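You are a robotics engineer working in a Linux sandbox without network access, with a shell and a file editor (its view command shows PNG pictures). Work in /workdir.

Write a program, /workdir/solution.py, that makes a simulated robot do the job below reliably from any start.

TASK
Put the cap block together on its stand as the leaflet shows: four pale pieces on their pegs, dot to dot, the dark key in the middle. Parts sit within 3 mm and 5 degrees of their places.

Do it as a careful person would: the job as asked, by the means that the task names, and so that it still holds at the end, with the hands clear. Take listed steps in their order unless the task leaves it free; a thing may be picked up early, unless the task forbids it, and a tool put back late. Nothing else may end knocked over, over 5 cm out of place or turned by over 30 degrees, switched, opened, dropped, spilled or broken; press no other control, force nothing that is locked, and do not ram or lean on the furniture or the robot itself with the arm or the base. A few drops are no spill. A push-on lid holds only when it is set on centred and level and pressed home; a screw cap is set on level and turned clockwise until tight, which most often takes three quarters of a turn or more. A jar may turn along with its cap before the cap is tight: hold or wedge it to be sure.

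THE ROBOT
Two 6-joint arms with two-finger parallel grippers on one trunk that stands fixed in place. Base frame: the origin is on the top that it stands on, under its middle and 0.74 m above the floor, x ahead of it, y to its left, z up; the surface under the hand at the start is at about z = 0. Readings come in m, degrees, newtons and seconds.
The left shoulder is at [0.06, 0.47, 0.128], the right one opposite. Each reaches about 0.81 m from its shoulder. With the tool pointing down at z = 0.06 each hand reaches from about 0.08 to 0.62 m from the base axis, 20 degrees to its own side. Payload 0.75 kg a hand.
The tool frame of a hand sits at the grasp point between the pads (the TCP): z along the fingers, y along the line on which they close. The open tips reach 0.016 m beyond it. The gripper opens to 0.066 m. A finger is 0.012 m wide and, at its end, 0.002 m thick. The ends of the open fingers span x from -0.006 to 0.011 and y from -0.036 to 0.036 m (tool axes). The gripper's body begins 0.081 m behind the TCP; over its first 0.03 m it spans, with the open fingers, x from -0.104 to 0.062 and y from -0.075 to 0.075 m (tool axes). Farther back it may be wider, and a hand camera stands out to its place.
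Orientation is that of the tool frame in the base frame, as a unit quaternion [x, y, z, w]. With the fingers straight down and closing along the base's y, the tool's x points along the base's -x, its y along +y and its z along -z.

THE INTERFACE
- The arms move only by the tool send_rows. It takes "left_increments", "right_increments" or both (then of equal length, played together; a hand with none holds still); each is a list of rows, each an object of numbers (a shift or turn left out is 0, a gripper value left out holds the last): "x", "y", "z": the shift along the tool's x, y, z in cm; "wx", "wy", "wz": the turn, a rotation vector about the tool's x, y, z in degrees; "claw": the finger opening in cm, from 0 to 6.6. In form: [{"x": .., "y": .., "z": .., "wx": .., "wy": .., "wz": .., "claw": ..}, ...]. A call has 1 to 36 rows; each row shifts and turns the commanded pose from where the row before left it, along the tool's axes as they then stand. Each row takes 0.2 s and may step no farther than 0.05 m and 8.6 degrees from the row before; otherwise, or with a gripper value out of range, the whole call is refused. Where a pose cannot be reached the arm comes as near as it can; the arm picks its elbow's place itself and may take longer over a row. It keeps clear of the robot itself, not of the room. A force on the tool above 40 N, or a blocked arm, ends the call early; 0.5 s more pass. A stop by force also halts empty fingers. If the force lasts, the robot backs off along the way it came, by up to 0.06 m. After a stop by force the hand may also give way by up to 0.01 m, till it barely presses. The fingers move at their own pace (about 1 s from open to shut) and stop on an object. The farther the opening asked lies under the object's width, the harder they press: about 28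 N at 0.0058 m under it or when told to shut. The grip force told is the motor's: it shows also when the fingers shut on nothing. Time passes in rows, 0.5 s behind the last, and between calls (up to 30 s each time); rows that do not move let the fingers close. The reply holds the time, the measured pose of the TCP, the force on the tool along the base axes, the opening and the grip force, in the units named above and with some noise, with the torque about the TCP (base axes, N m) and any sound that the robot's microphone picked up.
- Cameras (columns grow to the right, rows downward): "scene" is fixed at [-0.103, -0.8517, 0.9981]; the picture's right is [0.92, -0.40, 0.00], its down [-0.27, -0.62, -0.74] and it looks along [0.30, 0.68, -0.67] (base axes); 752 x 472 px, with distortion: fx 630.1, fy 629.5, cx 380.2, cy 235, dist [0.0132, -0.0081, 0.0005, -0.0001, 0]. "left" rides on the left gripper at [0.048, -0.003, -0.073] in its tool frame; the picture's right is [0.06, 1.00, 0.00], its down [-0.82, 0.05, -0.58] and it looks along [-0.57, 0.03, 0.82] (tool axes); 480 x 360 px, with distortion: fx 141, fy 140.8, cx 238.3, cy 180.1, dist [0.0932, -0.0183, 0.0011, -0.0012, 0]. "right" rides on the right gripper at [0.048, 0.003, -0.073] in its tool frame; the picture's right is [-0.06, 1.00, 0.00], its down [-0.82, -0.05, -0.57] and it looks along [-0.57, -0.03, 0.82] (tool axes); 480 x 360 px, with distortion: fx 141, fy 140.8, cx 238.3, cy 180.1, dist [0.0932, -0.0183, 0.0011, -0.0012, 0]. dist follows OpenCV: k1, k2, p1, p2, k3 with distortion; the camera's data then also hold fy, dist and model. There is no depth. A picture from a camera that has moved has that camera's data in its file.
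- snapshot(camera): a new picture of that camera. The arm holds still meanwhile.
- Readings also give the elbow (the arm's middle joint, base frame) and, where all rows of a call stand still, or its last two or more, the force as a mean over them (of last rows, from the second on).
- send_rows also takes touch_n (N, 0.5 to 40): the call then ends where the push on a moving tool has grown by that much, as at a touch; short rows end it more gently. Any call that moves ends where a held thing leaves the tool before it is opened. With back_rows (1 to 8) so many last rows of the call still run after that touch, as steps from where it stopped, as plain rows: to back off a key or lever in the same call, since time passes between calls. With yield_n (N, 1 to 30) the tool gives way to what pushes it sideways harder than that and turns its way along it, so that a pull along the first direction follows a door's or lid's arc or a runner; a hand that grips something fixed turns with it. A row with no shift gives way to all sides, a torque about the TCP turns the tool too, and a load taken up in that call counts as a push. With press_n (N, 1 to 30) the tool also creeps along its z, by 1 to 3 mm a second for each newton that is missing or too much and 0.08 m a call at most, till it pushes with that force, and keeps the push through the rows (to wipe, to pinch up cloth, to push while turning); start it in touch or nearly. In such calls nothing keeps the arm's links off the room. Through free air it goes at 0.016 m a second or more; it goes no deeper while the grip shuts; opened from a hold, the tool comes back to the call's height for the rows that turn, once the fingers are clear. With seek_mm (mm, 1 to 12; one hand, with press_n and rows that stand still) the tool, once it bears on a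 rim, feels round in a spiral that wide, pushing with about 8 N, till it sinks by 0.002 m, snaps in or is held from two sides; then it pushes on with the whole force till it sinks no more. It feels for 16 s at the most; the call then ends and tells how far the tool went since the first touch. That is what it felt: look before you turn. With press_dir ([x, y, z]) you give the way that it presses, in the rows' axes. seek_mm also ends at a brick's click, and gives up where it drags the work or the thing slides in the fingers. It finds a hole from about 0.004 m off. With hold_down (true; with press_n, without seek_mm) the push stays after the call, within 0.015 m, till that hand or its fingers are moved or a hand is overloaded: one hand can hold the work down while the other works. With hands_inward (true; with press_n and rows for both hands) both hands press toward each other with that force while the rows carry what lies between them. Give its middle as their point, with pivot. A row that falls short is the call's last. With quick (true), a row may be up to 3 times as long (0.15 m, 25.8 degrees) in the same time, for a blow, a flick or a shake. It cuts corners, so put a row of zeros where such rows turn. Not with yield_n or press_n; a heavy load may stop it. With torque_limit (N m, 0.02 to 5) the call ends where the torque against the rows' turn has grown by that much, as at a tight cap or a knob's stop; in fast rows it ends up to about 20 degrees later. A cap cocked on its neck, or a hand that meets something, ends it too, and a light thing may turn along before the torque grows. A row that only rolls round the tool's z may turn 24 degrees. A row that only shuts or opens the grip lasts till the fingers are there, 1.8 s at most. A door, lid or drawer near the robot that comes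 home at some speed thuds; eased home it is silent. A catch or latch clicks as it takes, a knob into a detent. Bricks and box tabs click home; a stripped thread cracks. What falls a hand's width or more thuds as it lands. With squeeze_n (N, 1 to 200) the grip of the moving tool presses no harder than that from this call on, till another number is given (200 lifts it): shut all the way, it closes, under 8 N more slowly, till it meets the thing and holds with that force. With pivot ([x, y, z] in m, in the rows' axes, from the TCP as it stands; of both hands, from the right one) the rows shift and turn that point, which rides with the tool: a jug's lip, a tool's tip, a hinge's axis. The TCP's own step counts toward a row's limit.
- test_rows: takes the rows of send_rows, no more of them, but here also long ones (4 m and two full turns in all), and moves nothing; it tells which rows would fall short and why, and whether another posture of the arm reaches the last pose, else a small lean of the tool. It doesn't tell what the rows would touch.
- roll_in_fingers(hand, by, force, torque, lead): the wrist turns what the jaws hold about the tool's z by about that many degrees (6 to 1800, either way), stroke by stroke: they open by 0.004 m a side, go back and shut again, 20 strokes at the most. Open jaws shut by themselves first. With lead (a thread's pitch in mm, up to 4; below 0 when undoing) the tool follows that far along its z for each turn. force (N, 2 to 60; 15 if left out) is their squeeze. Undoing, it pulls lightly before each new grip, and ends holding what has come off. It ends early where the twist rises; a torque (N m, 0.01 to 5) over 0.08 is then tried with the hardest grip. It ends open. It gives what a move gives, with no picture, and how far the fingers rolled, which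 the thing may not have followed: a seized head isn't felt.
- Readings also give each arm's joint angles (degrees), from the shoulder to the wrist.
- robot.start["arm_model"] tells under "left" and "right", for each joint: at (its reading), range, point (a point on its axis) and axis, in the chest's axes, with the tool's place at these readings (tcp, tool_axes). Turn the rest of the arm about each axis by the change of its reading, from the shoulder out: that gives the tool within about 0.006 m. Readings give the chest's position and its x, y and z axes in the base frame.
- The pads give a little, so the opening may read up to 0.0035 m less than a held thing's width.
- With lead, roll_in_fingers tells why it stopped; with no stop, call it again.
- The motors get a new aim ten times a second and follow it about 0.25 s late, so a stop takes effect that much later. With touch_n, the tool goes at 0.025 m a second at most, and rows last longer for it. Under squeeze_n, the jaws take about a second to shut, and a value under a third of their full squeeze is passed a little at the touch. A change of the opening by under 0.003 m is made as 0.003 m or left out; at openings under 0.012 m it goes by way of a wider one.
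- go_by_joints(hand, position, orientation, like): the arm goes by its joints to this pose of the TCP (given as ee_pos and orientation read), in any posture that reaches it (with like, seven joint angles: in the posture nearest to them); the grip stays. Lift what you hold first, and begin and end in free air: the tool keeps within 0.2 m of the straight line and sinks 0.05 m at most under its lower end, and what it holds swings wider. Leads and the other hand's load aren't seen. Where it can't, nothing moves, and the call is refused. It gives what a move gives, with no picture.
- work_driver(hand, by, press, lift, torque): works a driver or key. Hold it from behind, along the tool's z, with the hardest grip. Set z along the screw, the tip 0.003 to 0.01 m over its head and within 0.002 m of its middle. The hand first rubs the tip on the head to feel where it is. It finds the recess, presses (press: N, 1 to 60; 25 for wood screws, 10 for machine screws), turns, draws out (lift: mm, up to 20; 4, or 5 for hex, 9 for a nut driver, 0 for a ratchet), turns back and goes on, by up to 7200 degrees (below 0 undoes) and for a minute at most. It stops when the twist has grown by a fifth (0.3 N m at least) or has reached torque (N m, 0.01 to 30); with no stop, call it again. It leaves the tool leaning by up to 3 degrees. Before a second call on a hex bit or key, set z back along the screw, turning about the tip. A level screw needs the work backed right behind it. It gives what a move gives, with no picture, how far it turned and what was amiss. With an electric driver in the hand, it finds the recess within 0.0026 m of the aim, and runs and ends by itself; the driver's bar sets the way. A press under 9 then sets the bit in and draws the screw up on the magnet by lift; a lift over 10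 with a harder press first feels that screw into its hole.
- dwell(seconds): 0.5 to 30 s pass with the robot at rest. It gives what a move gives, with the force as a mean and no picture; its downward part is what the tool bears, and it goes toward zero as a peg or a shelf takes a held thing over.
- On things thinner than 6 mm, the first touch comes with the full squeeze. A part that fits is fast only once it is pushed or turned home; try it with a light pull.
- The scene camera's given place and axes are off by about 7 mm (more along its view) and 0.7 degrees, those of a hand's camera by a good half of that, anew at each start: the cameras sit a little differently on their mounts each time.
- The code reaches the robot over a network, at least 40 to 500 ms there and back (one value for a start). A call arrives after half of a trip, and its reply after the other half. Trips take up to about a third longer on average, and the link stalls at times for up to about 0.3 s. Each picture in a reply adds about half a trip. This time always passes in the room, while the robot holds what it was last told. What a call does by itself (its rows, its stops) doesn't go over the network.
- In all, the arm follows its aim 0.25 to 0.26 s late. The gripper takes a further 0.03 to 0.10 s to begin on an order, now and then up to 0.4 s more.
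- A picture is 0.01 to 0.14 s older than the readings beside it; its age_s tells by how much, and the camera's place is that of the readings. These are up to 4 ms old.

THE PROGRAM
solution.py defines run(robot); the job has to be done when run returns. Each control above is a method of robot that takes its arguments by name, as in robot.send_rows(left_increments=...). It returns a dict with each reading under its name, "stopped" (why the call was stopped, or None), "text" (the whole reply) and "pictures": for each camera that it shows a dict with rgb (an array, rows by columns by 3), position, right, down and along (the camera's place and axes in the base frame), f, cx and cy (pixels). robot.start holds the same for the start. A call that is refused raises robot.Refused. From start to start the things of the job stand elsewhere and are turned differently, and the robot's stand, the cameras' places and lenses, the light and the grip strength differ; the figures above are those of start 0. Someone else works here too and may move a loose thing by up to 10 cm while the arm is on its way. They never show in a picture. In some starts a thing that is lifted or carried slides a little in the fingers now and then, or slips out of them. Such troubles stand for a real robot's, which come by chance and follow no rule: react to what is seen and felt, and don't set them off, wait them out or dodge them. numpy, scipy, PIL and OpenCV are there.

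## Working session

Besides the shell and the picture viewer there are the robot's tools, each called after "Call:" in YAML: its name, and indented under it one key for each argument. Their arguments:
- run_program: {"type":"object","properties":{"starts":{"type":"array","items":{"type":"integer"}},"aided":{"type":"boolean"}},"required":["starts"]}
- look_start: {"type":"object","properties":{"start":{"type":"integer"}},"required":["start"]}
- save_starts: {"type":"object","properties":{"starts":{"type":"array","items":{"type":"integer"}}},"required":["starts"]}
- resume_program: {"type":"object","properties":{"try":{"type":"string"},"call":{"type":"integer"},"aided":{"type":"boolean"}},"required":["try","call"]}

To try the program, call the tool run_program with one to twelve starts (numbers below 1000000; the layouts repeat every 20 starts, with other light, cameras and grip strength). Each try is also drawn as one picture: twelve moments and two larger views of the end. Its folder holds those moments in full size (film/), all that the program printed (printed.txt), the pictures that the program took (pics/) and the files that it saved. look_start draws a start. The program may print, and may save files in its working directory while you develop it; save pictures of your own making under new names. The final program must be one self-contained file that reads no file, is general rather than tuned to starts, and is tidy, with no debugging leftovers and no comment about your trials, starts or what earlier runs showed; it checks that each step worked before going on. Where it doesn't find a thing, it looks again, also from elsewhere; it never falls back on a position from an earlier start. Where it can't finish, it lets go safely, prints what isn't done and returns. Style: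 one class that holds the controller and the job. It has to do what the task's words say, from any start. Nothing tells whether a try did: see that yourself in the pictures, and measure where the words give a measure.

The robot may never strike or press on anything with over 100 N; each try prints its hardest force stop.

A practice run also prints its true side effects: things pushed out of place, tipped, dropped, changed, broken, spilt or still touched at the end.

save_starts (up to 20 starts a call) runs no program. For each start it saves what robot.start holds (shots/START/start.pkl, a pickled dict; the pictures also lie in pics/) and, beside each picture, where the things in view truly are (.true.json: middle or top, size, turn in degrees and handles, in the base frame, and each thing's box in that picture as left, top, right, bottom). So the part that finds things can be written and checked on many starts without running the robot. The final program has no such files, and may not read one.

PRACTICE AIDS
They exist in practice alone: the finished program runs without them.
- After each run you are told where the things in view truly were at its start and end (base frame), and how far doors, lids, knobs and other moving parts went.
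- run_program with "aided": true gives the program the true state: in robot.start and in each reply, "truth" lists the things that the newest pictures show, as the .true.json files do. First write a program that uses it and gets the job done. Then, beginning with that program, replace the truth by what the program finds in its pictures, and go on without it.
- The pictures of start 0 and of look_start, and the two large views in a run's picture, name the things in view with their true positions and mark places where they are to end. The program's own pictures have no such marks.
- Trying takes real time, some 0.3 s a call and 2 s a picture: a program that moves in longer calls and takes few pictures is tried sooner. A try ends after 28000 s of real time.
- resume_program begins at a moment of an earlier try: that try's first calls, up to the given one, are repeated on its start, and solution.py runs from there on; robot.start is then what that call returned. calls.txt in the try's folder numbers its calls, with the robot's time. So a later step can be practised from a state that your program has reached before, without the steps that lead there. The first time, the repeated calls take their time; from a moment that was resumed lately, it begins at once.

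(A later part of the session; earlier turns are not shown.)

View /workdir/v/a.png

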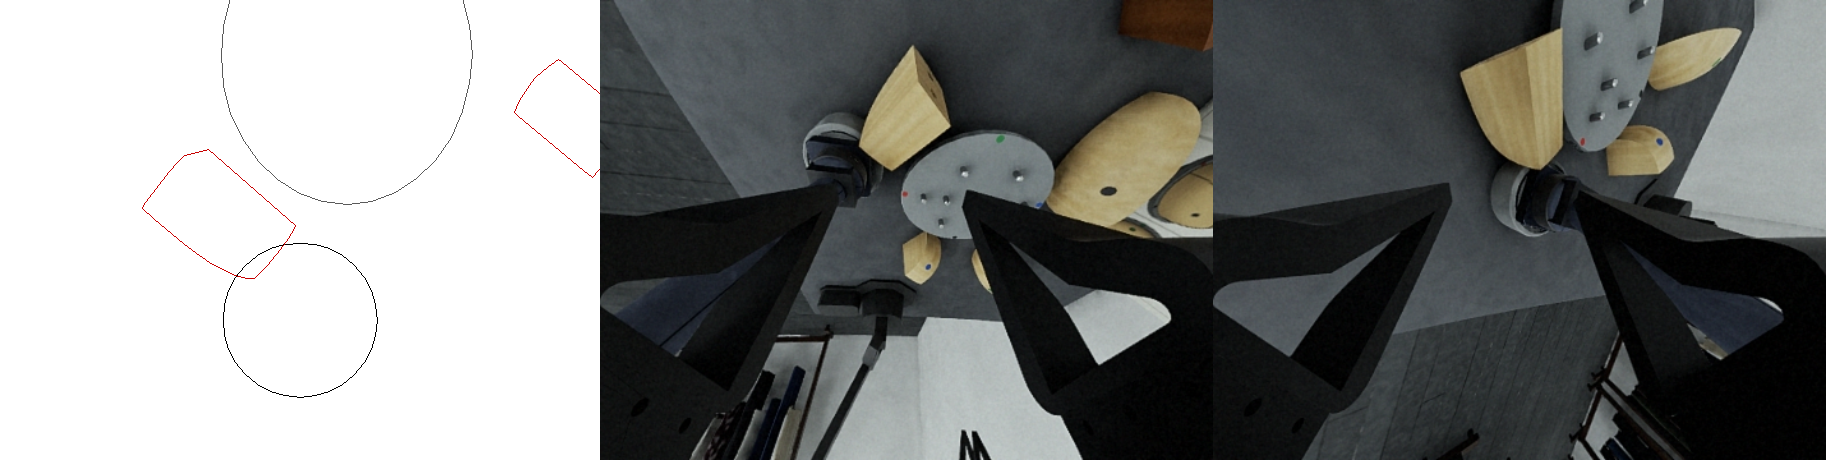

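```bash
cd /workdir; ls; cmp solution.py dev/final_v5.py && echo same; wc -l src/*.py; cat build.sh; ls runs | tail -5
```

```text
build.sh
dev
pics
runs
sab.sh
shots
solution.py
src
src_v1
src_v2
src_v3
src_v4
src_v5
start0
v
same
  482 src/a_head.py
  364 src/b_vision.py
  380 src/c_motion.py
  379 src/d_job.py
 1605 total
#!/bin/bash
cd /workdir
if [ "$1" = final ]; then cat src/[a-d]_*.py > solution.py; else cat src/[a-d]_*.py dev/dbg.py > solution.py; fi
python3 -c "import ast;ast.parse(open('/workdir/solution.py').read())" && wc -l solution.py
067_start4016
067_start4018
067_start4019
067_start4022
067_start4026
```

```bash
cd /workdir; cat src/a_head.py src/c_motion.py
```

```text
"""Puts the cap block together: brow, nape, both sides and then the key.

One Kalman filter holds the arms' calibration and the poses of the stand and the pieces. Every
picture corrects it, by matching the outlines of the known shapes. All pieces are described in
the frame of the finished block (origin in the middle of the stand's top, x toward the nape, y
toward the green dot), so a piece is home when its frame coincides with the stand's.
"""
import heapq
from collections import Counter
from contextlib import suppress
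from functools import lru_cache
from itertools import chain, islice, product
from types import SimpleNamespace

import cv2
import numpy as np
from scipy.spatial import ConvexHull
from scipy.spatial.transform import Rotation

DEG = np.pi / 180
PIECES = ("brow", "nape", "green side", "black side", "key")
THINGS = ("stand",) + PIECES
SIDE = {"left": 1, "right": -1}

# The block and its stand (m).
HEIGHT = 0.08732
HALF_WIDTH = 0.0246
SLOT_FOOT, SLOT_SLOPE = 0.0182, 0.0985
STAND_TOP = 0.05
PEG_TOP = 0.015
LEAFLET = np.array([(x, y, z) for x, z in ((0, 0), (0.134, 0.265), (0.193, 0)) for y in (-0.21, 0.21)])

# The directions in a piece's frame that can point down after it has fallen over.
FALLEN = {"brow": [(0, 1, 0), (0, -1, 0), (1, 0, SLOT_SLOPE), (-0.93, 0, 0.37)],
          "nape": [(0, 1, 0), (0, -1, 0), (-1, 0, SLOT_SLOPE), (0.88, 0, 0.47)],
          "green side": [(0, -1, 0), (0, 0.98, 0.18)],
          "black side": [(0, 1, 0), (0, -0.98, 0.18)],
          "key": [(0, 1, 0), (1, 0, -SLOT_SLOPE), (0.02, 0, 1)]}

# The arms.
JOINT_RANGE = DEG * np.array([[-60, 170], [-98, 66], [24, 172], [-170, 170], [8, 122], [-170, 170]])
FOLDED = 155 * DEG  # With the elbow bent farther, a low hand meets the arm's own base.
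UPPER_ARM, FOREARM, HAND_LENGTH = np.array([0.0596, 0, 0.3]), 0.3, 0.1997
OPEN = 0.066
LATTICE = 0.02
UP = np.array([0.0, 0.0, 1.0])
DOWN = np.diag([-1.0, 1.0, -1.0])
SAG = DEG * np.array([0, -1.0, -0.45, 0, 0, 0])
FRICTION = DEG * np.array([0.13, 0.6, 0.38, 0.15, 0.15, 0.15])

# Where the fingers hold each piece (x, z), and where it waits before it is let down into its place.
GRIP_POINT = {"brow": (-0.055, 0.047), "nape": (0.053, 0.047), "green side": (0, 0.05), "black side": (0, 0.05),
              "key": (0, 0.08)}
STAGING = {"brow": (0, 0, 0.04), "nape": (0, 0, 0.04), "green side": (0, 0.022, 0.04),
           "black side": (0, -0.022, 0.04), "key": (0, 0, HEIGHT + 0.022)}

# Ways for a hand to look at a point: distance (m), and the tool's lean, slant and roll (degrees).
VIEWS = ((0.25, 10, 0, 0), (0.22, 20, 25, 75), (0.22, 5, 0, 140), (0.22, 40, 0, 0), (0.22, 20, -25, -75),
         (0.22, 20, -25, 0), (0.22, 20, 25, 0), (0.22, 10, 0, -140), (0.25, 30, 0, 90), (0.25, 30, 0, -90))
MOVES = 80

# Six filter states belong to each of these: a hand's joint offsets, or a frame's turn and shift.
STATES = ([hand + part for hand in SIDE for part in ("", " base", " camera")]
          + ["scene camera"] + list(THINGS))
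SLOT = {name: slice(6 * i, 6 * i + 6) for i, name in enumerate(STATES)}


def turn(x=0.0, y=0.0, z=0.0):
    return cv2.Rodrigues(np.array([x, y, z], float))[0]


def turn_vector(matrix):
    return Rotation.from_matrix(matrix[:3, :3]).as_rotvec()


def pose(rotation=np.eye(3), position=(0, 0, 0)):
    result = np.eye(4)
    result[:3, :3], result[:3, 3] = rotation, position
    return result


def shift(x=0.0, y=0.0, z=0.0):
    return pose(position=(x, y, z))


def invert(frame):
    return pose(frame[:3, :3].T, -frame[:3, :3].T @ frame[:3, 3])


def apply(frame, points):
    return np.asarray(points) @ frame[:3, :3].T + frame[:3, 3]


def unit(vectors):
    return vectors / np.maximum(np.linalg.norm(vectors, axis=-1, keepdims=True), 1e-12)


def spread(degrees, millimetres):
    """Variances of a frame's turn and shift."""
    return np.diag(np.r_[np.ones(3) * degrees * DEG, np.ones(3) * millimetres / 1000] ** 2)


def on_table(degrees, millimetres):
    """Variances of a thing that can only turn and slide on the table."""
    return spread(np.array([0.02, 0.02, degrees]), np.array([millimetres, millimetres, 0.1]))


def about(point, vector):
    """A turn about an axis through a point."""
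    return pose(turn(*vector), point) @ shift(*-np.asarray(point))


def resting(place):
    """Whether a piece stands upright on the table."""
    return tilt(place) < 0.5 * DEG and abs(place[2, 3]) < 0.002


def lying(place):
    return tilt(place) > 45 * DEG


def tilt(place):
    return np.arccos(np.clip(place[2, 2], -1, 1))


def arm_frames(hand, joints):
    """Tool pose at these joint angles, and the twist that each joint gives."""
    swivel = np.array([0.0, 0.0, -SIDE[hand]])
    hinge = np.array([0.0, 1.0, 0.0])
    links = ((0.06, 0.47 * SIDE[hand], 0.128), 0, UPPER_ARM, (0, 0, FOREARM), 0, 0)
    frame, twists = np.eye(4), []
    for link, axis, angle in zip(links, (swivel, hinge, hinge, swivel, hinge, swivel), joints):
        frame = frame @ pose(turn(*axis * angle), link)
        axis = frame[:3, :3] @ axis
        twists.append(np.r_[axis, np.cross(frame[:3, 3], axis)])
    return frame @ shift(z=HAND_LENGTH), np.array(twists).T


def arm_joints(hand, tool):
    """Joint angles for a tool pose; out of reach, the elbow comes out straight."""
    wrist = apply(tool, (0, 0, -HAND_LENGTH)) - (0.06, 0.47 * SIDE[hand], 0.128)
    upper, crook = np.linalg.norm(UPPER_ARM), np.arctan2(UPPER_ARM[0], UPPER_ARM[2])
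    bend = np.arccos(np.clip((wrist @ wrist - upper ** 2 - FOREARM ** 2) / (2 * upper * FOREARM), -1, 1))
    waist = np.arctan2(wrist[1], wrist[0])
    shoulder = (np.arctan2(np.hypot(*wrist[:2]), wrist[2]) - crook
                - np.arctan2(FOREARM * np.sin(bend), upper + FOREARM * np.cos(bend)))
    rest = (turn(z=waist) @ turn(y=shoulder + bend + crook)).T @ tool[:3, :3]
    sign = -SIDE[hand]
    return np.array([sign * waist, shoulder, bend + crook, sign * np.arctan2(rest[1, 2], rest[0, 2]),
                     np.arccos(np.clip(rest[2, 2], -1, 1)), sign * np.arctan2(rest[2, 1], -rest[2, 0])])


def reachable(joints):
    return bool(np.all((joints > JOINT_RANGE[:, 0]) & (joints < JOINT_RANGE[:, 1])))


def gap(first, second):
    """Distance and angle between two poses."""
    return np.linalg.norm(first[:3, 3] - second[:3, 3]), np.linalg.norm(turn_vector(invert(first) @ second))


def sweep(first, second):
    """About how far the hand's outermost points move between two poses."""
    length, angle = gap(first, second)
    return max(length, 0.12 * angle)


def rows_between(start, end):
    """Rows that take the commanded pose from one place to the next within the step limits."""
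    length, angle = gap(start, end)
    count = int(max(length / 0.045, angle / (8 * DEG))) + 1
    step = invert(start) @ end
    spin = turn_vector(step) / count
    return [dict(zip(("x", "y", "z", "wx", "wy", "wz"),
                     np.r_[100 * turn(*-spin * i) @ step[:3, 3] / count, spin / DEG].tolist()))
            for i in range(count)]


def finger_points(opening):
    """Points on both fingers, in the tool's frame."""
    return np.array([(0.002 + x * min(0.006 + 0.3 * back, 0.025), side * (opening / 2 + y * (0.003 + 0.36 * back)),
                      0.016 - back)
                     for back, x, y, side in product(np.linspace(0, 0.08, 9), (-1, 0, 1), (0, 1), (-1, 1))])


def body_points():
    """Points on the gripper's rail, its two camera housings and the wrist, in the tool's frame."""
    rail = product((-0.027, 0, 0.027), np.linspace(-0.076, 0.076, 9), (-0.081, -0.125))
    front = product((0.045, 0.064), (-0.02, 0, 0.02), (-0.07, -0.1))
    back = product((-0.05, -0.08, -0.106), (-0.026, 0, 0.026), (-0.098, -0.14))
    return np.r_[list(rail), list(front), list(back), ring(0.05, 0.05, -0.17, 8), ring(0.05, 0.05, -0.22, 8)]


def leaning(ahead, forward, sideways, roll):
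    """Axes of a tool that points down, with its back end leaning ahead and to the left (degrees)."""
    axes = np.c_[ahead, np.cross(UP, ahead), UP]
    return axes @ turn(-sideways * DEG, forward * DEG) @ DOWN @ turn(z=roll * DEG)


def cut(points, plane):
    """Corners of a convex body's part behind the plane (normal, offset)."""
    triangles = ConvexHull(points).simplices
    height = points @ plane[:3] + plane[3]
    a, b = triangles.ravel(), np.roll(triangles, 1, axis=1).ravel()
    a, b = a[height[a] * height[b] < 0], b[height[a] * height[b] < 0]
    share = (height[a] / (height[a] - height[b]))[:, None]
    points = np.r_[points[height <= 0], points[a] + share * (points[b] - points[a])]
    return points[ConvexHull(points).vertices]


def solid(corners, normals=np.empty((0, 3))):
    """Planes that enclose these points closely."""
    directions = [d for d in product((-1, -0.4, 0, 0.4, 1), repeat=3) if np.abs(d).max() == 1]
    normals = unit(np.r_[directions, normals])
    return np.c_[normals, -(corners @ normals.T).max(0)]


def distance(planes, points):
    """Lower bound of each point's distance from a solid; negative inside."""
    return (points @ planes[:, :3].T + planes[:, 3]).max(-1)


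def ring(a, b, z=0.0, count=32):
    angles = np.arange(count) * 2 * np.pi / count
    return np.c_[a * np.cos(angles), b * np.sin(angles), np.full(count, z)]


def robot_solids():
    """The robot's mast, its socket and the feet of the arms."""
    mast = np.r_[ring(0.032, 0.032, 0.08), ring(0.032, 0.032, 0.6) - (0.155, 0, 0)]
    socket = np.r_[ring(0.055, 0.055), ring(0.055, 0.055, 0.06), ring(0.036, 0.036, 0.105)]
    foot = np.r_[ring(0.1, 0.1), ring(0.06, 0.06, 0.13), ring(0.04, 0.04, 0.05) - (0.16, 0, 0)]
    feet = [solid(foot + (0.06, 0.47 * side, 0)) for side in SIDE.values()]
    return [solid(mast, ring(1, 1, count=16) @ turn(y=17 * DEG)), solid(socket)] + feet


def remoteness(point):
    """0 in the middle of the table that both arms reach, 1 at the rim of the safe area."""
    return np.hypot((point[0] - 0.27) / 0.23, point[1] / 0.42)


def dot(colour, centre, normal, radius):
    normal = unit(np.array(normal, float))
    across = np.linalg.svd(normal[None])[2][1:]
    return SimpleNamespace(colour=colour, centre=np.array(centre), normal=normal, radius=radius,
                           corners=centre + ring(radius, radius)[:, :2] @ across)


def make_grips(name, corners):
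    """Tool poses in a piece's frame, across its flat sides; each with a cost for being off its middle."""
    places = [(0, 0)] if name == "key" else product((0, 0.012, -0.012), [0])
    if "side" in name:
        places = product((0, 0.015, -0.015, 0.028, -0.028, 0.04, -0.04), (0, 0.007, 0.014))
    grips = []
    for along, up in places:
        x, z = np.add(GRIP_POINT[name], (along, up))
        across = corners[(np.abs(corners[:, 0] - x) < 0.008) & (corners[:, 2] > z - 0.016), 1]
        point, cost = (x, (across.min() + across.max()) / 2, z), (along / 0.026) ** 2 + (up / 0.01) ** 2
        grips += [SimpleNamespace(tool=pose(turn(y=lean * DEG) @ turn(z=flip) @ DOWN, point),
                                  cost=cost, firm=cost < 1.8, steep=abs(lean) > 50)
                  for lean, flip in product(np.linspace(-69, 69, 19), (0, np.pi))]
    return grips


def laid(shape, down):
    """Pose of a piece that rests on the table at the origin, with this direction of it pointing down."""
    down = unit(np.array(down, float))
    rotation = turn(*unit(np.cross(UP, down)) * np.arccos(-down[2]))
    return pose(rotation, np.r_[-(rotation @ shape.centre)[:2], -(shape.corners @ rotation[2]).min()])


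def stood(shape, place):
    """The pose on the table of a piece that is about upright."""
    return pose(turn(z=turn_vector(place)[2]), apply(place, shape.centre * (1, 1, 0)) * (1, 1, 0)) @ shape.upright


def make_shapes():
    """The stand's top and the five pieces, which are cut from one dome."""
    level, angle = np.meshgrid(np.sin(np.linspace(0, np.pi / 2, 24)), np.arange(96) * np.pi / 48)
    radius = (1 - level ** 3.539) ** (1 / 2.566)
    dome = np.stack([0.09532 * radius * np.cos(angle) - 0.00612 * level - 0.00037 * level ** 2,
                     0.07797 * radius * np.sin(angle) * (1 + 0.0434 * np.cos(angle)),
                     HEIGHT * level], -1).reshape(-1, 3)
    strip = [(0, 1, 0, -HALF_WIDTH), (0, -1, 0, -HALF_WIDTH)]
    cuts = {"brow": strip + [(1, 0, SLOT_SLOPE, SLOT_FOOT)],
            "nape": strip + [(-1, 0, SLOT_SLOPE, SLOT_FOOT)],
            "green side": [(0, -1, 0, HALF_WIDTH)],
            "black side": [(0, 1, 0, HALF_WIDTH)],
            "key": strip + [(s, 0, -SLOT_SLOPE, 0.0003 - SLOT_FOOT) for s in (1, -1)]}
    dots = {"brow": [dot("red", (-0.0777, 0, 0.0709), (-0.62, 0, 0.79), 0.0064)],
            "nape": [dot("blue", (0.0679, 0, 0.071), (0.57, 0, 0.82), 0.0064)],
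            "green side": [dot("green", (-0.0053, 0.05925, 0.0712), (0, 0.67, 0.74), 0.0064)],
            "black side": [dot("black", (-0.0053, -0.05925, 0.0712), (0, -0.67, 0.74), 0.0064)],
            "key": []}
    joint_gaps = {"brow": (0, 0, 0), "nape": (0.001, 0, 0), "green side": (0.0005, 0.0006, 0),
                  "black side": (0.0005, -0.0006, 0), "key": (0.0005, 0, 0)}
    top = ring(0.10665, 0.08965, -0.0012)
    shapes = {"stand": SimpleNamespace(
        corners=top, centre=np.zeros(3), paint="grey", planes=solid(np.r_[top, top - (0, 0, 0.012)]),
        bulk=solid(np.r_[top, top - (0, 0, STAND_TOP), ring(0.085, 0.065, PEG_TOP)]), upright=shift(z=STAND_TOP),
        dots=[dot(colour, (x, y, 0.0), (0, 0, 1), 0.0045) for colour, x, y in
              (("red", -0.1016, 0), ("blue", 0.1016, 0), ("green", 0, 0.0847), ("black", 0, -0.0847))])}
    for name in PIECES:
        corners, planes = dome, np.array(cuts[name], float)
        for plane in planes:
            corners = cut(corners, plane)
        corners = corners + joint_gaps[name]
        for mark in dots[name]:
            mark.centre, mark.corners = mark.centre + joint_gaps[name], mark.corners + joint_gaps[name]
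        planes = solid(corners, planes[:, :3])
        low, high = corners.min(0), corners.max(0)
        grid = np.array(list(product(*(np.linspace(a, b, int((b - a) / 0.015) + 2) for a, b in zip(low, high)))))
        skin = np.r_[corners[np.unique((corners @ planes[:, :3].T).argmax(0))],
                     grid[np.abs(distance(planes, grid) + 0.002) < 0.003]]
        shape = shapes[name] = SimpleNamespace(
            corners=corners, centre=(low + high) / 2, planes=planes, skin=skin, dots=dots[name],
            paint="dark" if name == "key" else "pale", grips=make_grips(name, corners))
        shape.upright, shape.fallen = laid(shape, -UP), [laid(shape, down) for down in FALLEN[name]]
    key = shapes["key"]
    key.mouth = key.corners[key.corners[:, 2] > 0.9 * HEIGHT] * (1.025, 1.04, 1)
    return shapes


def camera_pose(picture):
    u, _, vt = np.linalg.svd(np.array([picture["right"], picture["down"], picture["along"]], float).T)
    return pose(u @ vt, picture["position"])


def make_view(camera, picture):
    """A picture with its lens, balanced colours and a mask for each paint."""
< truncated lines 331-622 >
... HEIGHT + 0.025 if sure else HEIGHT + STAND_TOP + 0.025
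        direct = [self.tool_at(hand, joints) for joints in np.linspace(start, end, 11)]
        count = int(sum(map(sweep, direct, direct[1:])) / LATTICE) + 1
        direct = [self.tool_at(hand, joints) for joints in np.linspace(start, end, count + 1)]
        first, last = (0, 0, 0), (count, 0, 0)
        rooms = {node: self.headroom(apply(direct[node[0]], points), obstacles) for node in (first, last)}

        @lru_cache(None)
        def visit(node):
            """The joint readings at a node (along, outward, up), and the cost of a step through it."""
            tool = direct[node[0]]
            outward = unit((tool[:3, 3] - self.pivot(hand + " base")) * (1, 1, 0))
            elbow = min(45 * DEG, np.interp(node[0], (0, count), (start[2], end[2])) - DEG)
            joints, lean = self.stretch_to(hand, shift(*LATTICE * (node[1] * outward + node[2] * UP)) @ tool, elbow)
            if joints is None:
                return None, np.inf
            placed = apply(self.tool_at(hand, joints), points)
            room, above = self.headroom(placed, obstacles), placed[:, 2].min() - level
            needed = min(0.018, *(free - 0.003 + 0.003 * np.linalg.norm(np.subtract(node, at))
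                                  for at, free in rooms.items()))
            cost = 1 + (max(0.032 - room, 0) / 0.008) ** 2 + max(-200 * above, 15 * above * bool(load))
            return joints, cost + (lean / (12 * DEG)) ** 2 if room > needed else np.inf

        queue, came_from = [(0.0, 0.0, first, None)], {}
        while queue and last not in came_from and len(came_from) < 6000 and rooms[last] > -0.002:
            _, cost, node, previous = heapq.heappop(queue)
            if node in came_from:
                continue
            came_from[node] = previous
            for step in product((0, 1), (-1, 0, 1), (-1, 0, 1)):
                onward = tuple(a + b for a, b in zip(node, step))
                if onward[0] <= count and onward not in came_from and visit(onward)[1] < np.inf:
                    total = cost + visit(onward)[1] * np.linalg.norm(step)
                    remaining = 2.5 * np.linalg.norm(np.subtract(onward, last))
                    heapq.heappush(queue, (total + remaining, total, onward, node))
        if last not in came_from:
            return None
        stops, node = [end], came_from[last]
        while node != first:
            stops, node = [visit(node)[0]] + stops, came_from[node]
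        return stops

    def travel(self, hand, tool):
        """Takes the tool through free air to this pose, with the other arm out of the way."""
        if self.working not in (None, hand):
            self.park(self.working)
        if self.working is None:
            self.anchor(hand)
        self.working, end = hand, self.solve(hand, tool)
        stops = reachable(end) and self.route(hand, end)
        return bool(stops) and self.drive(hand, stops, 0.011 if self.held(hand) else 0.02)

    def parking(self, hand):
        return pose(DOWN, (0.28, 0.47 * SIDE[hand], 0.3))

    def park(self, hand):
        if not any(self.travel(hand, self.parking(hand)) for _ in range(3)):
            raise RuntimeError(f"the {hand} arm doesn't get out of the way")
        self.working = None

    def look_at(self, hand, point, reach, lean=10, slant=0, roll=0):
        """Takes a picture of a point from about this far; returns the things that it confirms."""
        offset, points = np.asarray(point) - self.pivot(hand + " base"), np.r_[finger_points(OPEN), self.body]
        for more in range(0, 45, 5):
            axes = (turn(z=np.arctan2(offset[1], offset[0])) @ turn(y=-(lean + more) * DEG)
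                    @ turn(x=slant * DEG) @ DOWN @ turn(z=roll * DEG))
            tool = pose(axes, point) @ shift(-0.03, 0, 0.073 - reach)
            if reachable(self.solve(hand, tool)) and self.headroom(apply(tool, points), self.obstacles()) > 0.025:
                return self.observe(hand) if self.travel(hand, tool) else set()
        return set()

    def hover(self, name, place, tool):
        """The tool drawn back from a piece until its tips are above it."""
        top = apply(place, self.shapes[name].corners)[:, 2].max()
        return tool @ shift(z=min((top + 0.028 - apply(tool, (0, 0, 0.016))[2]) / tool[2, 2], -0.02))

    def release_height(self, name, grip):
        """How far above its place a piece is let go: the fingers can't follow the key into its slot."""
        return max(HEIGHT + 0.002 - apply(grip, finger_points(OPEN))[:, 2].min(), 0) if name == "key" else 0.0

    def ease(self, hand, tools):
        """How easily an arm goes through these tool poses; -inf if it can't."""
        joints = np.array([self.solve(hand, tool) for tool in tools])
        if not reachable(joints) or joints[:, 2].max() > FOLDED or np.abs(np.diff(joints, axis=0)).max() > 60 * DEG:
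            return -np.inf
        stretch = max(45 - joints[:, 2].min() / DEG, 0)
        return -np.arccos(-tools[0][2, 2]) - (stretch / 20) ** 2 - 0.05 * abs(joints[0, 5])

    def rate(self, hand, name, grip, place, obstacles, least=0.001):
        """How well a hand can take or leave a piece at a place (None: in the block); -inf if it can't."""
        lift = (0, 0, 0.03)
        if place is None:
            lift = np.subtract(STAGING[name], (0, 0, self.release_height(name, grip)))
            place = self.where("stand") @ shift(z=self.release_height(name, grip))
        tool = place @ grip
        if tool[2, 2] > -0.3:
            return -np.inf
        hover = self.hover(name, place, tool)
        ease = self.ease(hand, [tool, hover, shift(*lift) @ tool])
        if ease == -np.inf:
            return ease
        points = np.r_[finger_points(OPEN), self.body]
        descent = np.concatenate([apply(tool + (hover - tool) * share, points) for share in (0, 0.3, 0.6, 1)])
        room = min(self.headroom(descent, obstacles), distance(self.shapes[name].planes, apply(grip, self.body)).min())
        return ease + 150 * min(room, 0.014) if room > least else -np.inf

    def options(self, name, place, among=None, built=(), firm=True):
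        """Ratings of the hands and grips that suit a piece at a place, best first."""
        obstacles, grips = self.obstacles(name, built), self.shapes[name].grips
        among = among or [(hand, index) for hand, (index, grip) in product(SIDE, enumerate(grips))
                          if grip.firm == firm and (not grip.steep or place is not None and lying(place))]
        ratings = [(self.rate(hand, name, grips[index].tool, place, obstacles) - grips[index].cost
                    - self.setbacks[name, hand, index], (hand, index)) for hand, index in among]
        return {option: rating for rating, option in sorted(ratings, reverse=True) if rating > -np.inf}

    def free_spots(self, name, near):
        """Upright poses on the table with room all round, those nearest to a point first."""
        shape, obstacles = self.shapes[name], self.obstacles(name)
        grid = product(np.arange(0.1, 0.45, 0.04), np.arange(-0.32, 0.33, 0.04))
        for (x, y), yaw in product(sorted(grid, key=lambda xy: np.hypot(*(xy - near[:2]))), range(0, 360, 45)):
            spot = pose(turn(z=yaw * DEG), (x, y, 0)) @ shape.upright
            if self.clearance(apply(spot, shape.skin), obstacles) > 0.035:
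                yield spot

    def stopovers(self, name, takes, puts):
        """Rated ways to leave a piece on a spot from which it can be taken into the block."""
        for spot in self.free_spots(name, self.where("stand")[:3, 3]):
            retakes = self.options(name, spot, list(puts)[:8])
            leaves = retakes and self.options(name, spot, list(takes))
            if leaves:
                onward = max(retakes[option] + puts[option] for option in retakes)
                yield max((takes[option] + leaves[option] + onward, option, spot) for option in leaves)

    def plan_carry(self, name, aside):
        """The hand, grip and goal for a piece's next move; the goal is a spot on the table if no grip does it all."""
        takes, puts = self.options(name, self.where(name)), self.options(name, None)
        direct = not (aside or lying(self.where(name)))
        choices = [(takes[option] + puts[option], option, None) for option in takes if option in puts and direct]
        for some in (dict(islice(takes.items(), 24)), dict(islice(takes.items(), 24, 72))):
            if some and puts and not choices:
                choices = list(islice(self.stopovers(name, some, puts), 25))
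        if not choices:
            return None
        _, (hand, index), spot = max(choices, key=lambda choice: choice[0])
        return SimpleNamespace(hand=hand, index=index, grip=self.shapes[name].grips[index].tool, spot=spot)

    def plan_stroke(self, name, place, strokes):
        """The best hand and stroke out of these (opening, tool poses, cost); None if none is clear and in reach."""
        obstacles, best, to_beat = self.obstacles(name), None, -np.inf
        for (opening, tools, cost), hand in product(strokes, SIDE):
            poses = [self.hover(name, place, tools[0])] + tools + [tools[-1] @ shift(z=-0.04)]
            rating, room = self.ease(hand, poses[:2] + poses[-2:]) - cost, 0.014
            if rating + 150 * room <= to_beat:
                continue
            points = np.r_[finger_points(opening), self.body]
            for tool in poses:
                room = min(room, self.headroom(apply(tool, points), obstacles)) if room > 0.003 else 0
            if room > 0.003 and rating + 150 * room > to_beat and self.ease(hand, poses) > -np.inf:
                best = SimpleNamespace(hand=hand, opening=opening, tools=[invert(place) @ tool for tool in tools])
                to_beat = rating + 150 * room
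        return best

    def plan_righting(self, name, place):
        """A stroke that rolls a lying piece onto its foot by the upper edge, as a book is pulled from a shelf.

        The fingertips come down on the piece and follow its arc; toward the end its foot may skid back.
        """
        shape, obstacles = self.shapes[name], self.obstacles(name)
        if not 87 * DEG < tilt(place) < 130 * DEG or apply(place, shape.corners)[:, 2].min() > 0.004:
            return None
        ahead, top = unit(place[:3, 2] * (-1, -1, 0)), unit(place[2, :3] * (1, 1, 0))
        inner = np.r_[shape.centre[:2], 0.007]
        touch = inner + 0.1 * top * (1 - entry_depth(shape.planes, inner + 0.1 * top, inner[None], 0)[0])
        rolled, tips = place, [apply(place, touch) + 0.008 * UP]
        for angle in np.arange(tilt(place), 12 * DEG, -5 * DEG):
            skid = 0.023 * max(50 * DEG - angle, 0) * ahead
            if self.clearance(apply(rolled, shape.skin) - skid, obstacles) < 0.002:
                return None
            tips.append(apply(rolled, touch))
            corners = apply(rolled, shape.corners)
            rolled = about(corners[(corners @ (UP - 0.04 * ahead)).argmin()], 5 * DEG * np.cross(UP, ahead)) @ rolled
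        return self.plan_stroke(name, place, (
            (0.0, [pose(leaning(ahead, *angles), tip) @ shift(z=-0.016) for tip in tips], 0.0)
            for angles in product((15, 25, 35), (0, 15, -15), (90, -90))))

    def pushes(self, name, ahead, cramped):
        """Ways to set the fingertips behind a piece, as (opening, tool pose, cost); high up if it is upside down.

        For cramped places there are more of them, also higher up and off the piece's middle.
        """
        shape, place = self.shapes[name], self.where(name)
        height = self.middle(name)[2] if self.raised(name) else 0.07 if tilt(place) > 150 * DEG else 0.01
        ways = product([(0.024, 0), (0.024, 180), (0, 90), (0, -90)], (-20, -5, 15), (0, 20, -20), [0])
        if cramped:
            height = max(height, 0.028)
            ways = product(product([0], range(-180, 180, 45)), (-45, -25, -5, 15), (0, 15, -15, 30, -30),
                           (0, 0.018, -0.018))
        for (opening, roll), *leans, aside in ways:
            point = self.middle(name) * (1, 1, 0) + height * UP + aside * np.cross(UP, ahead)
            tool = pose(leaning(ahead, *leans, roll), point) @ shift(z=-0.016)
            points = apply(tool, finger_points(opening)) - np.arange(0, 0.2, 0.004)[:, None, None] * ahead
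            clear = distance(shape.planes, apply(invert(place), points)).min(1) > 0.008
            cost = 0.02 * leans[0] + (opening == 0) + 100 * abs(aside)
            yield opening, shift(*-0.004 * clear.argmax() * ahead) @ tool, cost

    def plan_slide(self, name):
        """A stroke that drags or pushes a piece to where it can be gripped or righted, or else into the open.

        A piece that lies on the stand goes away from its lowest edge, so that it rides over the pegs.
        """
        shape, place, obstacles = self.shapes[name], self.where(name), self.obstacles(name)
        skin, landed, second_best = apply(place, shape.skin), place, (-np.inf, None)
        headings = self.random.permutation(ring(1, 1, count=24))
        if self.raised(name):
            edge = skin[skin[:, 2] < skin[:, 2].min() + 0.003].mean(0)
            headings = headings[headings @ unit((self.middle(name) - edge) * (1, 1, 0)) > 0.6]
            skin, landed = skin + PEG_TOP * UP, shift(z=-self.lowest(name)) @ place
        pinches = [(OPEN, place @ shape.grips[index].tool, shape.grips[index].cost)
                   for _, index in islice(self.options(name, place, firm=False), 20)]

        @lru_cache(None)
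        def holds(way, heading):
            return pinches if way == "pinch" else list(self.pushes(name, headings[heading], way == "cramped"))

        for way, length, (heading, ahead) in product(("pinch", "push", "cramped"), (0.04, 0.07, 0.1, 0.14, 0.18),
                                                     enumerate(headings)):
            steps, goal = np.linspace(0, length, int(length / 0.015) + 2), shift(*length * ahead) @ landed
            rooms = [self.clearance(skin + ahead * step, obstacles) for step in steps]
            room, remote = self.clearance(apply(goal, shape.skin), obstacles), remoteness(apply(goal, shape.centre))
            if (min(rooms) < min(rooms[0] - 0.004, 0.002) or room < 0.005
                    or remote > max(1, remoteness(self.middle(name)))):
                continue
            stroke = self.plan_stroke(name, place, (
                (opening, [shift(*ahead * step) @ tool for step in steps], cost)
                for opening, tool, cost in holds(way, heading)))
            if stroke and (self.plan_righting(name, goal) or self.options(name, goal)):
                return stroke
            promise = min(room, 0.06) - 0.06 * remote - 0.1 * length - 0.01 * (way == "cramped")
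            if stroke and promise > second_best[0]:
                second_best = promise, stroke
        return second_best[1]
```

```bash
cd /workdir; sed -n 328,482p src/a_head.py; sed -n 1,145p src/c_motion.py
```

```text
def make_view(camera, picture):
    """A picture with its lens, balanced colours and a mask for each paint."""
    rgb = np.asarray(picture["rgb"], np.float32)
    smooth = cv2.GaussianBlur(rgb, (0, 0), 0.7) + 4
    total = smooth.sum(2)
    lit, cast = (total > 90) & (total < 700), (smooth[..., 0] - smooth[..., 2]) / total
    neutral = lit & (np.abs(cast - np.percentile(cast[lit], 25)) < 0.04)
    smooth /= 3 * np.median(smooth[neutral] / total[neutral, None], axis=0)
    red, green, blue = cv2.split(smooth)
    warmth, hue = (red - blue) / (red + blue), (green - blue) / np.maximum(red - blue, 1)
    masks = {"pale": (warmth > 0.07) & (hue > 0.5) & (hue < 1.05) & (red > 45),
             "dark": (warmth > 0.14) & (hue > 0.05) & (hue <= 0.5) & (red > 20),
             "grey": (np.abs(warmth) < 0.09) & (green > 100),
             "white": (np.abs(warmth) < 0.09) & (green > 150)}
    lens = np.array([[picture["f"], 0, picture["cx"]], [0, picture.get("fy", picture["f"]), picture["cy"]],
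                     [0, 0, 1]], float)
    return SimpleNamespace(camera=camera, rgb=rgb, balanced=smooth, lens=lens, f=lens[0, 0],
                           distortion=np.array(picture.get("dist", np.zeros(5)), float),
                           field=1.2 * np.hypot(*lens[:2, 2]) / lens[0, 0],
                           masks={paint: mask.astype(np.float32) for paint, mask in masks.items()},
                           covered=np.zeros(total.shape, np.float32))


def to_pixels(view, rays):
    """Pixels of rays given as (x / z, y / z); rays far outside the field are drawn in to its rim."""
    rays = rays * np.minimum(1, view.field / np.maximum(np.linalg.norm(rays, axis=-1, keepdims=True), 1e-9))
    x, y = rays[..., 0], rays[..., 1]
    k1, k2, p1, p2, k3 = view.distortion
    r2 = x * x + y * y
    gain = 1 + r2 * (k1 + r2 * (k2 + r2 * k3))
    bent = np.stack([x * gain + 2 * p1 * x * y + p2 * (r2 + 2 * x * x),
                     y * gain + 2 * p2 * x * y + p1 * (r2 + 2 * y * y)], -1)
    return bent * np.diag(view.lens)[:2] + view.lens[:2, 2]


def to_ray(view, pixel):
    ray = cv2.undistortPoints(np.array([[pixel]], float), view.lens, view.distortion)
    return np.r_[ray.ravel(), 1]


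def sample(image, pixels):
    pixels = pixels.astype(np.float32).reshape(len(pixels), -1, 2)
    return cv2.remap(image, pixels, None, cv2.INTER_LINEAR, borderMode=cv2.BORDER_REPLICATE)


def outline(view, corners):
    """Evenly spaced points on the outline of a convex body, given in the camera's frame."""
    corners = corners[corners[:, 2] > 0.01]
    if len(corners) < 3:
        return None
    rays = corners[:, :2] / corners[:, 2:]
    first = cv2.convexHull(rays.astype(np.float32), returnPoints=False)[:, 0]
    second = np.roll(first, -1)
    sides = rays[second] - rays[first]
    ends = np.r_[0, np.cumsum(np.linalg.norm(sides, axis=1))]
    along = np.linspace(0, ends[-1], int(np.clip(ends[-1] * view.f / 3, 12, 400)), endpoint=False)
    side = np.searchsorted(ends, along, "right") - 1
    share = ((along - ends[side]) / np.maximum(np.diff(ends)[side], 1e-12))[:, None]
    a, b = corners[first[side]], corners[second[side]]
    near, far = (1 - share) / a[:, 2:], share / b[:, 2:]
    points = (a * near + b * far) / (near + far)
    rays, tangents = points[:, :2] / points[:, 2:], unit(sides[side])
    normals = tangents[:, ::-1] * (1, -1)
    pixels = to_pixels(view, rays)
    outward = unit(to_pixels(view, rays + 1e-4 * tangents) - pixels)[:, ::-1] * (1, -1)
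    scale = ((to_pixels(view, rays + 1e-4 * normals) - pixels) * outward).sum(1) / 1e-4
    inside = ((pixels > 4) & (pixels < np.array(view.covered.shape[::-1]) - 5)).all(1)
    return SimpleNamespace(points=points, rays=rays, normals=normals, pixels=pixels, outward=outward,
                           scale=scale, inside=inside)


def find_edges(view, mask, pixels, outward, reach, glossy):
    """How far outward of each pixel an edge lies, and whether there is one within reach.

    It is the edge of the mask; but where a sheen may hide the paint, any sharp edge right there will do.
    """
    steps = np.arange(-reach - 3, reach + 3.01, 0.5)
    sums = np.cumsum(sample(mask, pixels[:, None] + outward[:, None] * steps[:, None]), axis=1)
    sums = np.pad(sums, ((0, 0), (1, 0)))
    at = np.arange(6, len(steps) - 6)
    drop = (sums[:, at] - sums[:, at - 6] - sums[:, at + 7] + sums[:, at + 1]) / 6
    best = (drop - 0.25 * np.abs(steps[at]) / reach).argmax(1)
    found = drop[np.arange(len(best)), best] > 0.5
    offsets = steps[at][best] * found
    if reach <= 4:
        steps = np.arange(-3.5, 3.51, 0.25)
        for _ in range(2):
            colours = sample(view.rgb, pixels[:, None] + outward[:, None] * (offsets[:, None] + steps)[..., None])
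            contrast = colours[:, 2:7].mean(1) - colours[:, -7:-2].mean(1)
            slope = ((colours[:, 3:-5] - colours[:, 5:-3]) * contrast[:, None]).sum(2)
            slope = np.maximum(slope - 0.3 * slope.max(1, keepdims=True), 0)
            offsets = offsets + slope @ steps[4:-4] / (slope.sum(1) + 1e-9)
        contrast = np.linalg.norm(contrast, axis=1)
        found = np.where(found, contrast > 20, glossy & (contrast > 45) & (np.abs(offsets) < 1.5))
    return offsets, found


def entry_depth(planes, eye, points, margin):
    """Where the rays from the eye enter a solid, in units of each point's distance; inf if they miss."""
    height = planes[:, :3] @ eye + planes[:, 3] - margin
    rate = (points - eye) @ planes[:, :3].T
    depth = -height / np.where(rate == 0, 1e-12, rate)
    enter, leave = np.where(rate < 0, depth, -np.inf).max(1), np.where(rate >= 0, depth, np.inf).min(1)
    return np.where((enter < leave) & (leave > 0), enter, np.inf)


def find_leaflet(sightings):
    """The leaflet's pose from (view, camera pose) pairs: white border, pale drawings, dark table at its foot."""
    def on_face(points):
        return np.array([LEAFLET[2] * (up, 0, up) + (0, y, 0) for y, up in points])

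    def score(spots):
        total = 0
        for (view, camera), (points, paint, weight) in product(sightings, terms):
            placed = np.exp(1j * spots[:, 2:]) * (points @ (1, 1j, 0)) + spots[:, :2] @ [[1], [1j]]
            local = apply(invert(camera), np.stack(np.broadcast_arrays(placed.real, placed.imag, points[:, 2]), -1))
            pixels = to_pixels(view, local[..., :2] / np.maximum(local[..., 2:], 0.01))
            evidence = np.pad(((view.masks[paint] - 0.4) * (1 - view.covered))[1:-1, 1:-1], 1)
            total += weight * sample(evidence, pixels).mean(1)
        return total

    across = np.linspace(-0.2, 0.2, 9)
    border = on_face([*product(across, [0.03]), *product((-0.2, 0.2), (0.1, 0.2, 0.3, 0.5))])
    drawings = on_face(product(across[1:-1], (0.15, 0.25, 0.6)))
    table = np.array([*product([-0.012], across, [0]), *product((0, 0.02, 0.04), (-0.225, 0.225), [0])])
    terms = (border, "white", 1), (drawings, "pale", 0.5), (table, "white", -1)
    yaws = np.arange(-21, 22, 3) * DEG
    spots = np.array(list(product(np.arange(0.35, 0.7, 0.008), np.arange(-0.3, 0.3, 0.015), yaws)))
    x, y, yaw = spots[score(spots).argmax()]
    return pose(turn(z=yaw), (x, y, 0))


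def colour_name(rgb):
    red, green, blue = rgb
    if red > 1.6 * green:
        return "red"
    if blue > 1.15 * red and blue > 1.1 * green:
        return "blue"
    if green > 1.08 * red:
        return "green"
    return "black" if red < 90 else None


def slide(image, polygon):
    """Best match of a filled polygon near its place in a padded mask: score and shift in pixels."""
    corner = np.floor(polygon.min(0)).astype(int) - 4
    size = np.ceil(polygon.max(0)).astype(int) + 5 - corner
    inner = cv2.fillPoly(np.zeros(size[::-1], np.float32), [np.int32(np.round(polygon - corner))], 1)
    rim = cv2.dilate(inner, np.ones((7, 7))) - inner
    play = size // 3
    area = cv2.warpAffine(image, np.c_[np.eye(2), play - corner], tuple(int(v) for v in size + 2 * play),
                          flags=cv2.INTER_NEAREST, borderValue=0.5)
    _, score, _, at = cv2.minMaxLoc(cv2.matchTemplate(area, inner / inner.sum() - rim / rim.sum(), cv2.TM_CCORR))
    return score, np.array(at) - play

    # ---- Moving -----------------------------------------------------------------------------

    def solve(self, hand, tool):
        """The joint readings at which the tool truly has this pose."""
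        return arm_joints(hand, invert(self.value[hand + " base"]) @ tool) - self.value[hand]

    def tool_at(self, hand, joints):
        return self.value[hand + " base"] @ arm_frames(hand, joints + self.value[hand])[0]

    def take_reply(self, hand, reply):
        self.reply = reply
        joints = arm_joints(hand, self.read_tool(hand))
        self.loosen(hand, np.eye(6) * (0.06 * DEG) ** 2 * np.abs(joints - self.joints[hand]).max())
        self.joints[hand] = joints

    def command_joints(self, hand, joints):
        """Sends the arm to these joint readings outright, which also makes its commanded pose known."""
        self.heading[hand] = np.clip((joints - self.joints[hand]) / DEG, -1, 1)
        self.command[hand] = tool = arm_frames(hand, joints + self.sag[hand])[0]
        self.take_reply(hand, self.robot.go_by_joints(
            hand=hand, position=tool[:3, 3].tolist(), like=np.insert(joints / DEG, 2, 0).tolist(),
            orientation=Rotation.from_matrix(tool[:3, :3]).as_quat().tolist()))

    def anchor(self, hand):
        """Commands the arm anew where it stands: drawn in if at full stretch, moved off if too near the body."""
        tool = self.read_tool(hand)
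        inward = unit((self.pivot(hand + " base") - tool[:3, 3]) * (1, 1, 0))
        drawn_in = (arm_joints(hand, shift(*step * inward) @ tool) for step in np.arange(0, 0.02, 0.002))
        moved_off = [arm_joints(hand, shift(*step * (UP - inward)) @ tool) for step in (0.02, 0.04, 0.06)]
        for joints in [next(filter(reachable, drawn_in), self.joints[hand])] + moved_off:
            with suppress(self.robot.Refused):
                self.command_joints(hand, joints)
                return
        self.command[hand] = tool

    def send(self, hand, rows, **options):
        """Plays rows; tells whether they ran to their end."""
        for first in range(0, len(rows), 36):
            self.take_reply(hand, self.robot.send_rows(**{hand + "_increments": rows[first:first + 36]}, **options))
            if self.reply["stopped"] or "out of reach" in self.reply["text"]:
                self.anchor(hand)
                return False
        return True

    def path(self, hand, stops, stride):
        """Joint readings along these stops, about a stride apart, easing in and out."""
        stops = np.array([start + (end - start) * share for start, end in zip(stops, stops[1:])
                          for share in (0, 0.25, 0.5, 0.75)] + [stops[-1]])
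        tools = [arm_frames(hand, joints)[0] for joints in stops]
        steps = np.maximum(list(map(sweep, tools, tools[1:])), 0.2 * np.abs(np.diff(stops, axis=0)).max(1))
        along = np.r_[0, np.cumsum(steps + 1e-9)]
        eased = along[-1] * (1 - np.cos(np.linspace(0, np.pi, int(along[-1] / stride) + 2)[1:])) / 2
        return np.array([np.interp(eased, along, angles) for angles in stops.T]).T

    def drive(self, hand, stops, stride=0.02, touching=False, **options):
        """Moves through these joint readings, making up for each joint's sag and friction."""
        rows, last = [], self.joints[hand]
        for joints in self.path(hand, [last] + stops, stride):
            self.heading[hand] = np.clip(self.heading[hand] + (joints - last) / (0.06 * DEG), -1, 1)
            command = arm_frames(hand, joints + self.sag[hand] + self.heading[hand] * FRICTION)[0]
            rows += rows_between(self.command[hand], command)
            self.command[hand], last = command, joints
        if not self.send(hand, rows + [{}] * 2, **options):
            return False
        if sweep(self.read_tool(hand), self.command[hand]) > 0.05:
            self.anchor(hand)
            return False
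        if not touching:
            lag = arm_joints(hand, self.command[hand]) - self.joints[hand] - self.heading[hand] * FRICTION
            self.sag[hand] = np.clip(0.3 * self.sag[hand] + 0.7 * lag, SAG - DEG, SAG + DEG)
        return True

    def slide_to(self, hand, tool, touching=False):
        """A short, slow, straight move of the tool."""
        here = self.where(hand)
        count = int(gap(here, tool)[0] / 0.04) + 1
        stops = [self.solve(hand, shift(*(here - tool)[:3, 3] * i / count) @ tool) for i in reversed(range(count))]
        return self.drive(hand, stops, 0.008, touching)

    def settle(self, hand, tool, tolerance):
        """Corrects the tool's pose until it is within tolerance; height and angles matter less."""
        for _ in range(4):
            here = self.where(hand)
            miss = (here - tool)[:3, 3] * (1, 1, 0.4)
            if max(np.linalg.norm(miss), 0.07 * gap(here, tool)[1]) < tolerance:
                return True
            if not self.slide_to(hand, tool):
                break
        return False

    def bear_down(self, hand, rows, force, **options):
        """Plays rows while the tool presses straight down with this force."""
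        return self.send(hand, rows, press_n=force, press_dir=(-self.read_tool(hand)[2, :3]).tolist(), **options)

    def set_fingers(self, hand, opening):
        self.send(hand, [{"claw": 100 * opening}, {}, {}])

    # ---- Planning ---------------------------------------------------------------------------

    def obstacles(self, ignoring=None, built=()):
        """Solids in the way, each with the pose that takes points into its frame; some pieces as if built in."""
        result = [(pose(), planes) for planes in self.fixtures]
        if self.leaflet is not None:
            result.append((invert(self.leaflet), solid(LEAFLET, [(-0.265, 0, 0.134)])))
        for name in set(self.known()) - self.doubted - {ignoring}:
            if name in built:
                result.append((invert(self.where("stand")), self.shapes[name].planes - (0, 0, 0, 0.004)))
            elif self.parent[name] not in SIDE:
                shape = self.shapes[name]
                result.append((invert(self.where(name)), shape.bulk if name == "stand" else shape.planes))
        return result

    def clearance(self, points, obstacles):
        return min(distance(planes, apply(inward, points)).min() for inward, planes in obstacles)

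    def headroom(self, points, obstacles):
        """The clearance from the table as well."""
        return min(self.clearance(points, obstacles), points[:, 2].min())

    def room(self, name, place):
        return self.headroom(apply(place, self.shapes[name].skin), self.obstacles(name))

    def stretch_to(self, hand, tool, elbow):
        """Joint readings for a tool position, and how far the tool leans outward to keep the elbow this bent."""
        outward = unit((tool[:3, 3] - self.pivot(hand + " base")) * (1, 1, 0))
        for lean in np.arange(0, 31, 2) * DEG:
            joints = self.solve(hand, about(tool[:3, 3], lean * np.cross(outward, UP)) @ tool)
            if joints[2] > elbow:
                return (joints if reachable(joints) else None), lean
        return None, 0.0

    def route(self, hand, end):
        """Stops on a clear way to these joint readings, or None. A load is kept low, an empty hand high."""
        start, load, obstacles = self.joints[hand], self.held(hand), self.obstacles()
        points = np.r_[finger_points(self.opening(hand)), self.body]
        if load:
            points = np.r_[points, apply(self.value[load], self.shapes[load].skin)]
        sure = len(self.known()) == len(THINGS) and not self.doubted
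        level = 0.025 if sure and load else HEIGHT + 0.025 if sure else HEIGHT + STAND_TOP + 0.025
        direct = [self.tool_at(hand, joints) for joints in np.linspace(start, end, 11)]
        count = int(sum(map(sweep, direct, direct[1:])) / LATTICE) + 1
        direct = [self.tool_at(hand, joints) for joints in np.linspace(start, end, count + 1)]
        first, last = (0, 0, 0), (count, 0, 0)
        rooms = {node: self.headroom(apply(direct[node[0]], points), obstacles) for node in (first, last)}
```

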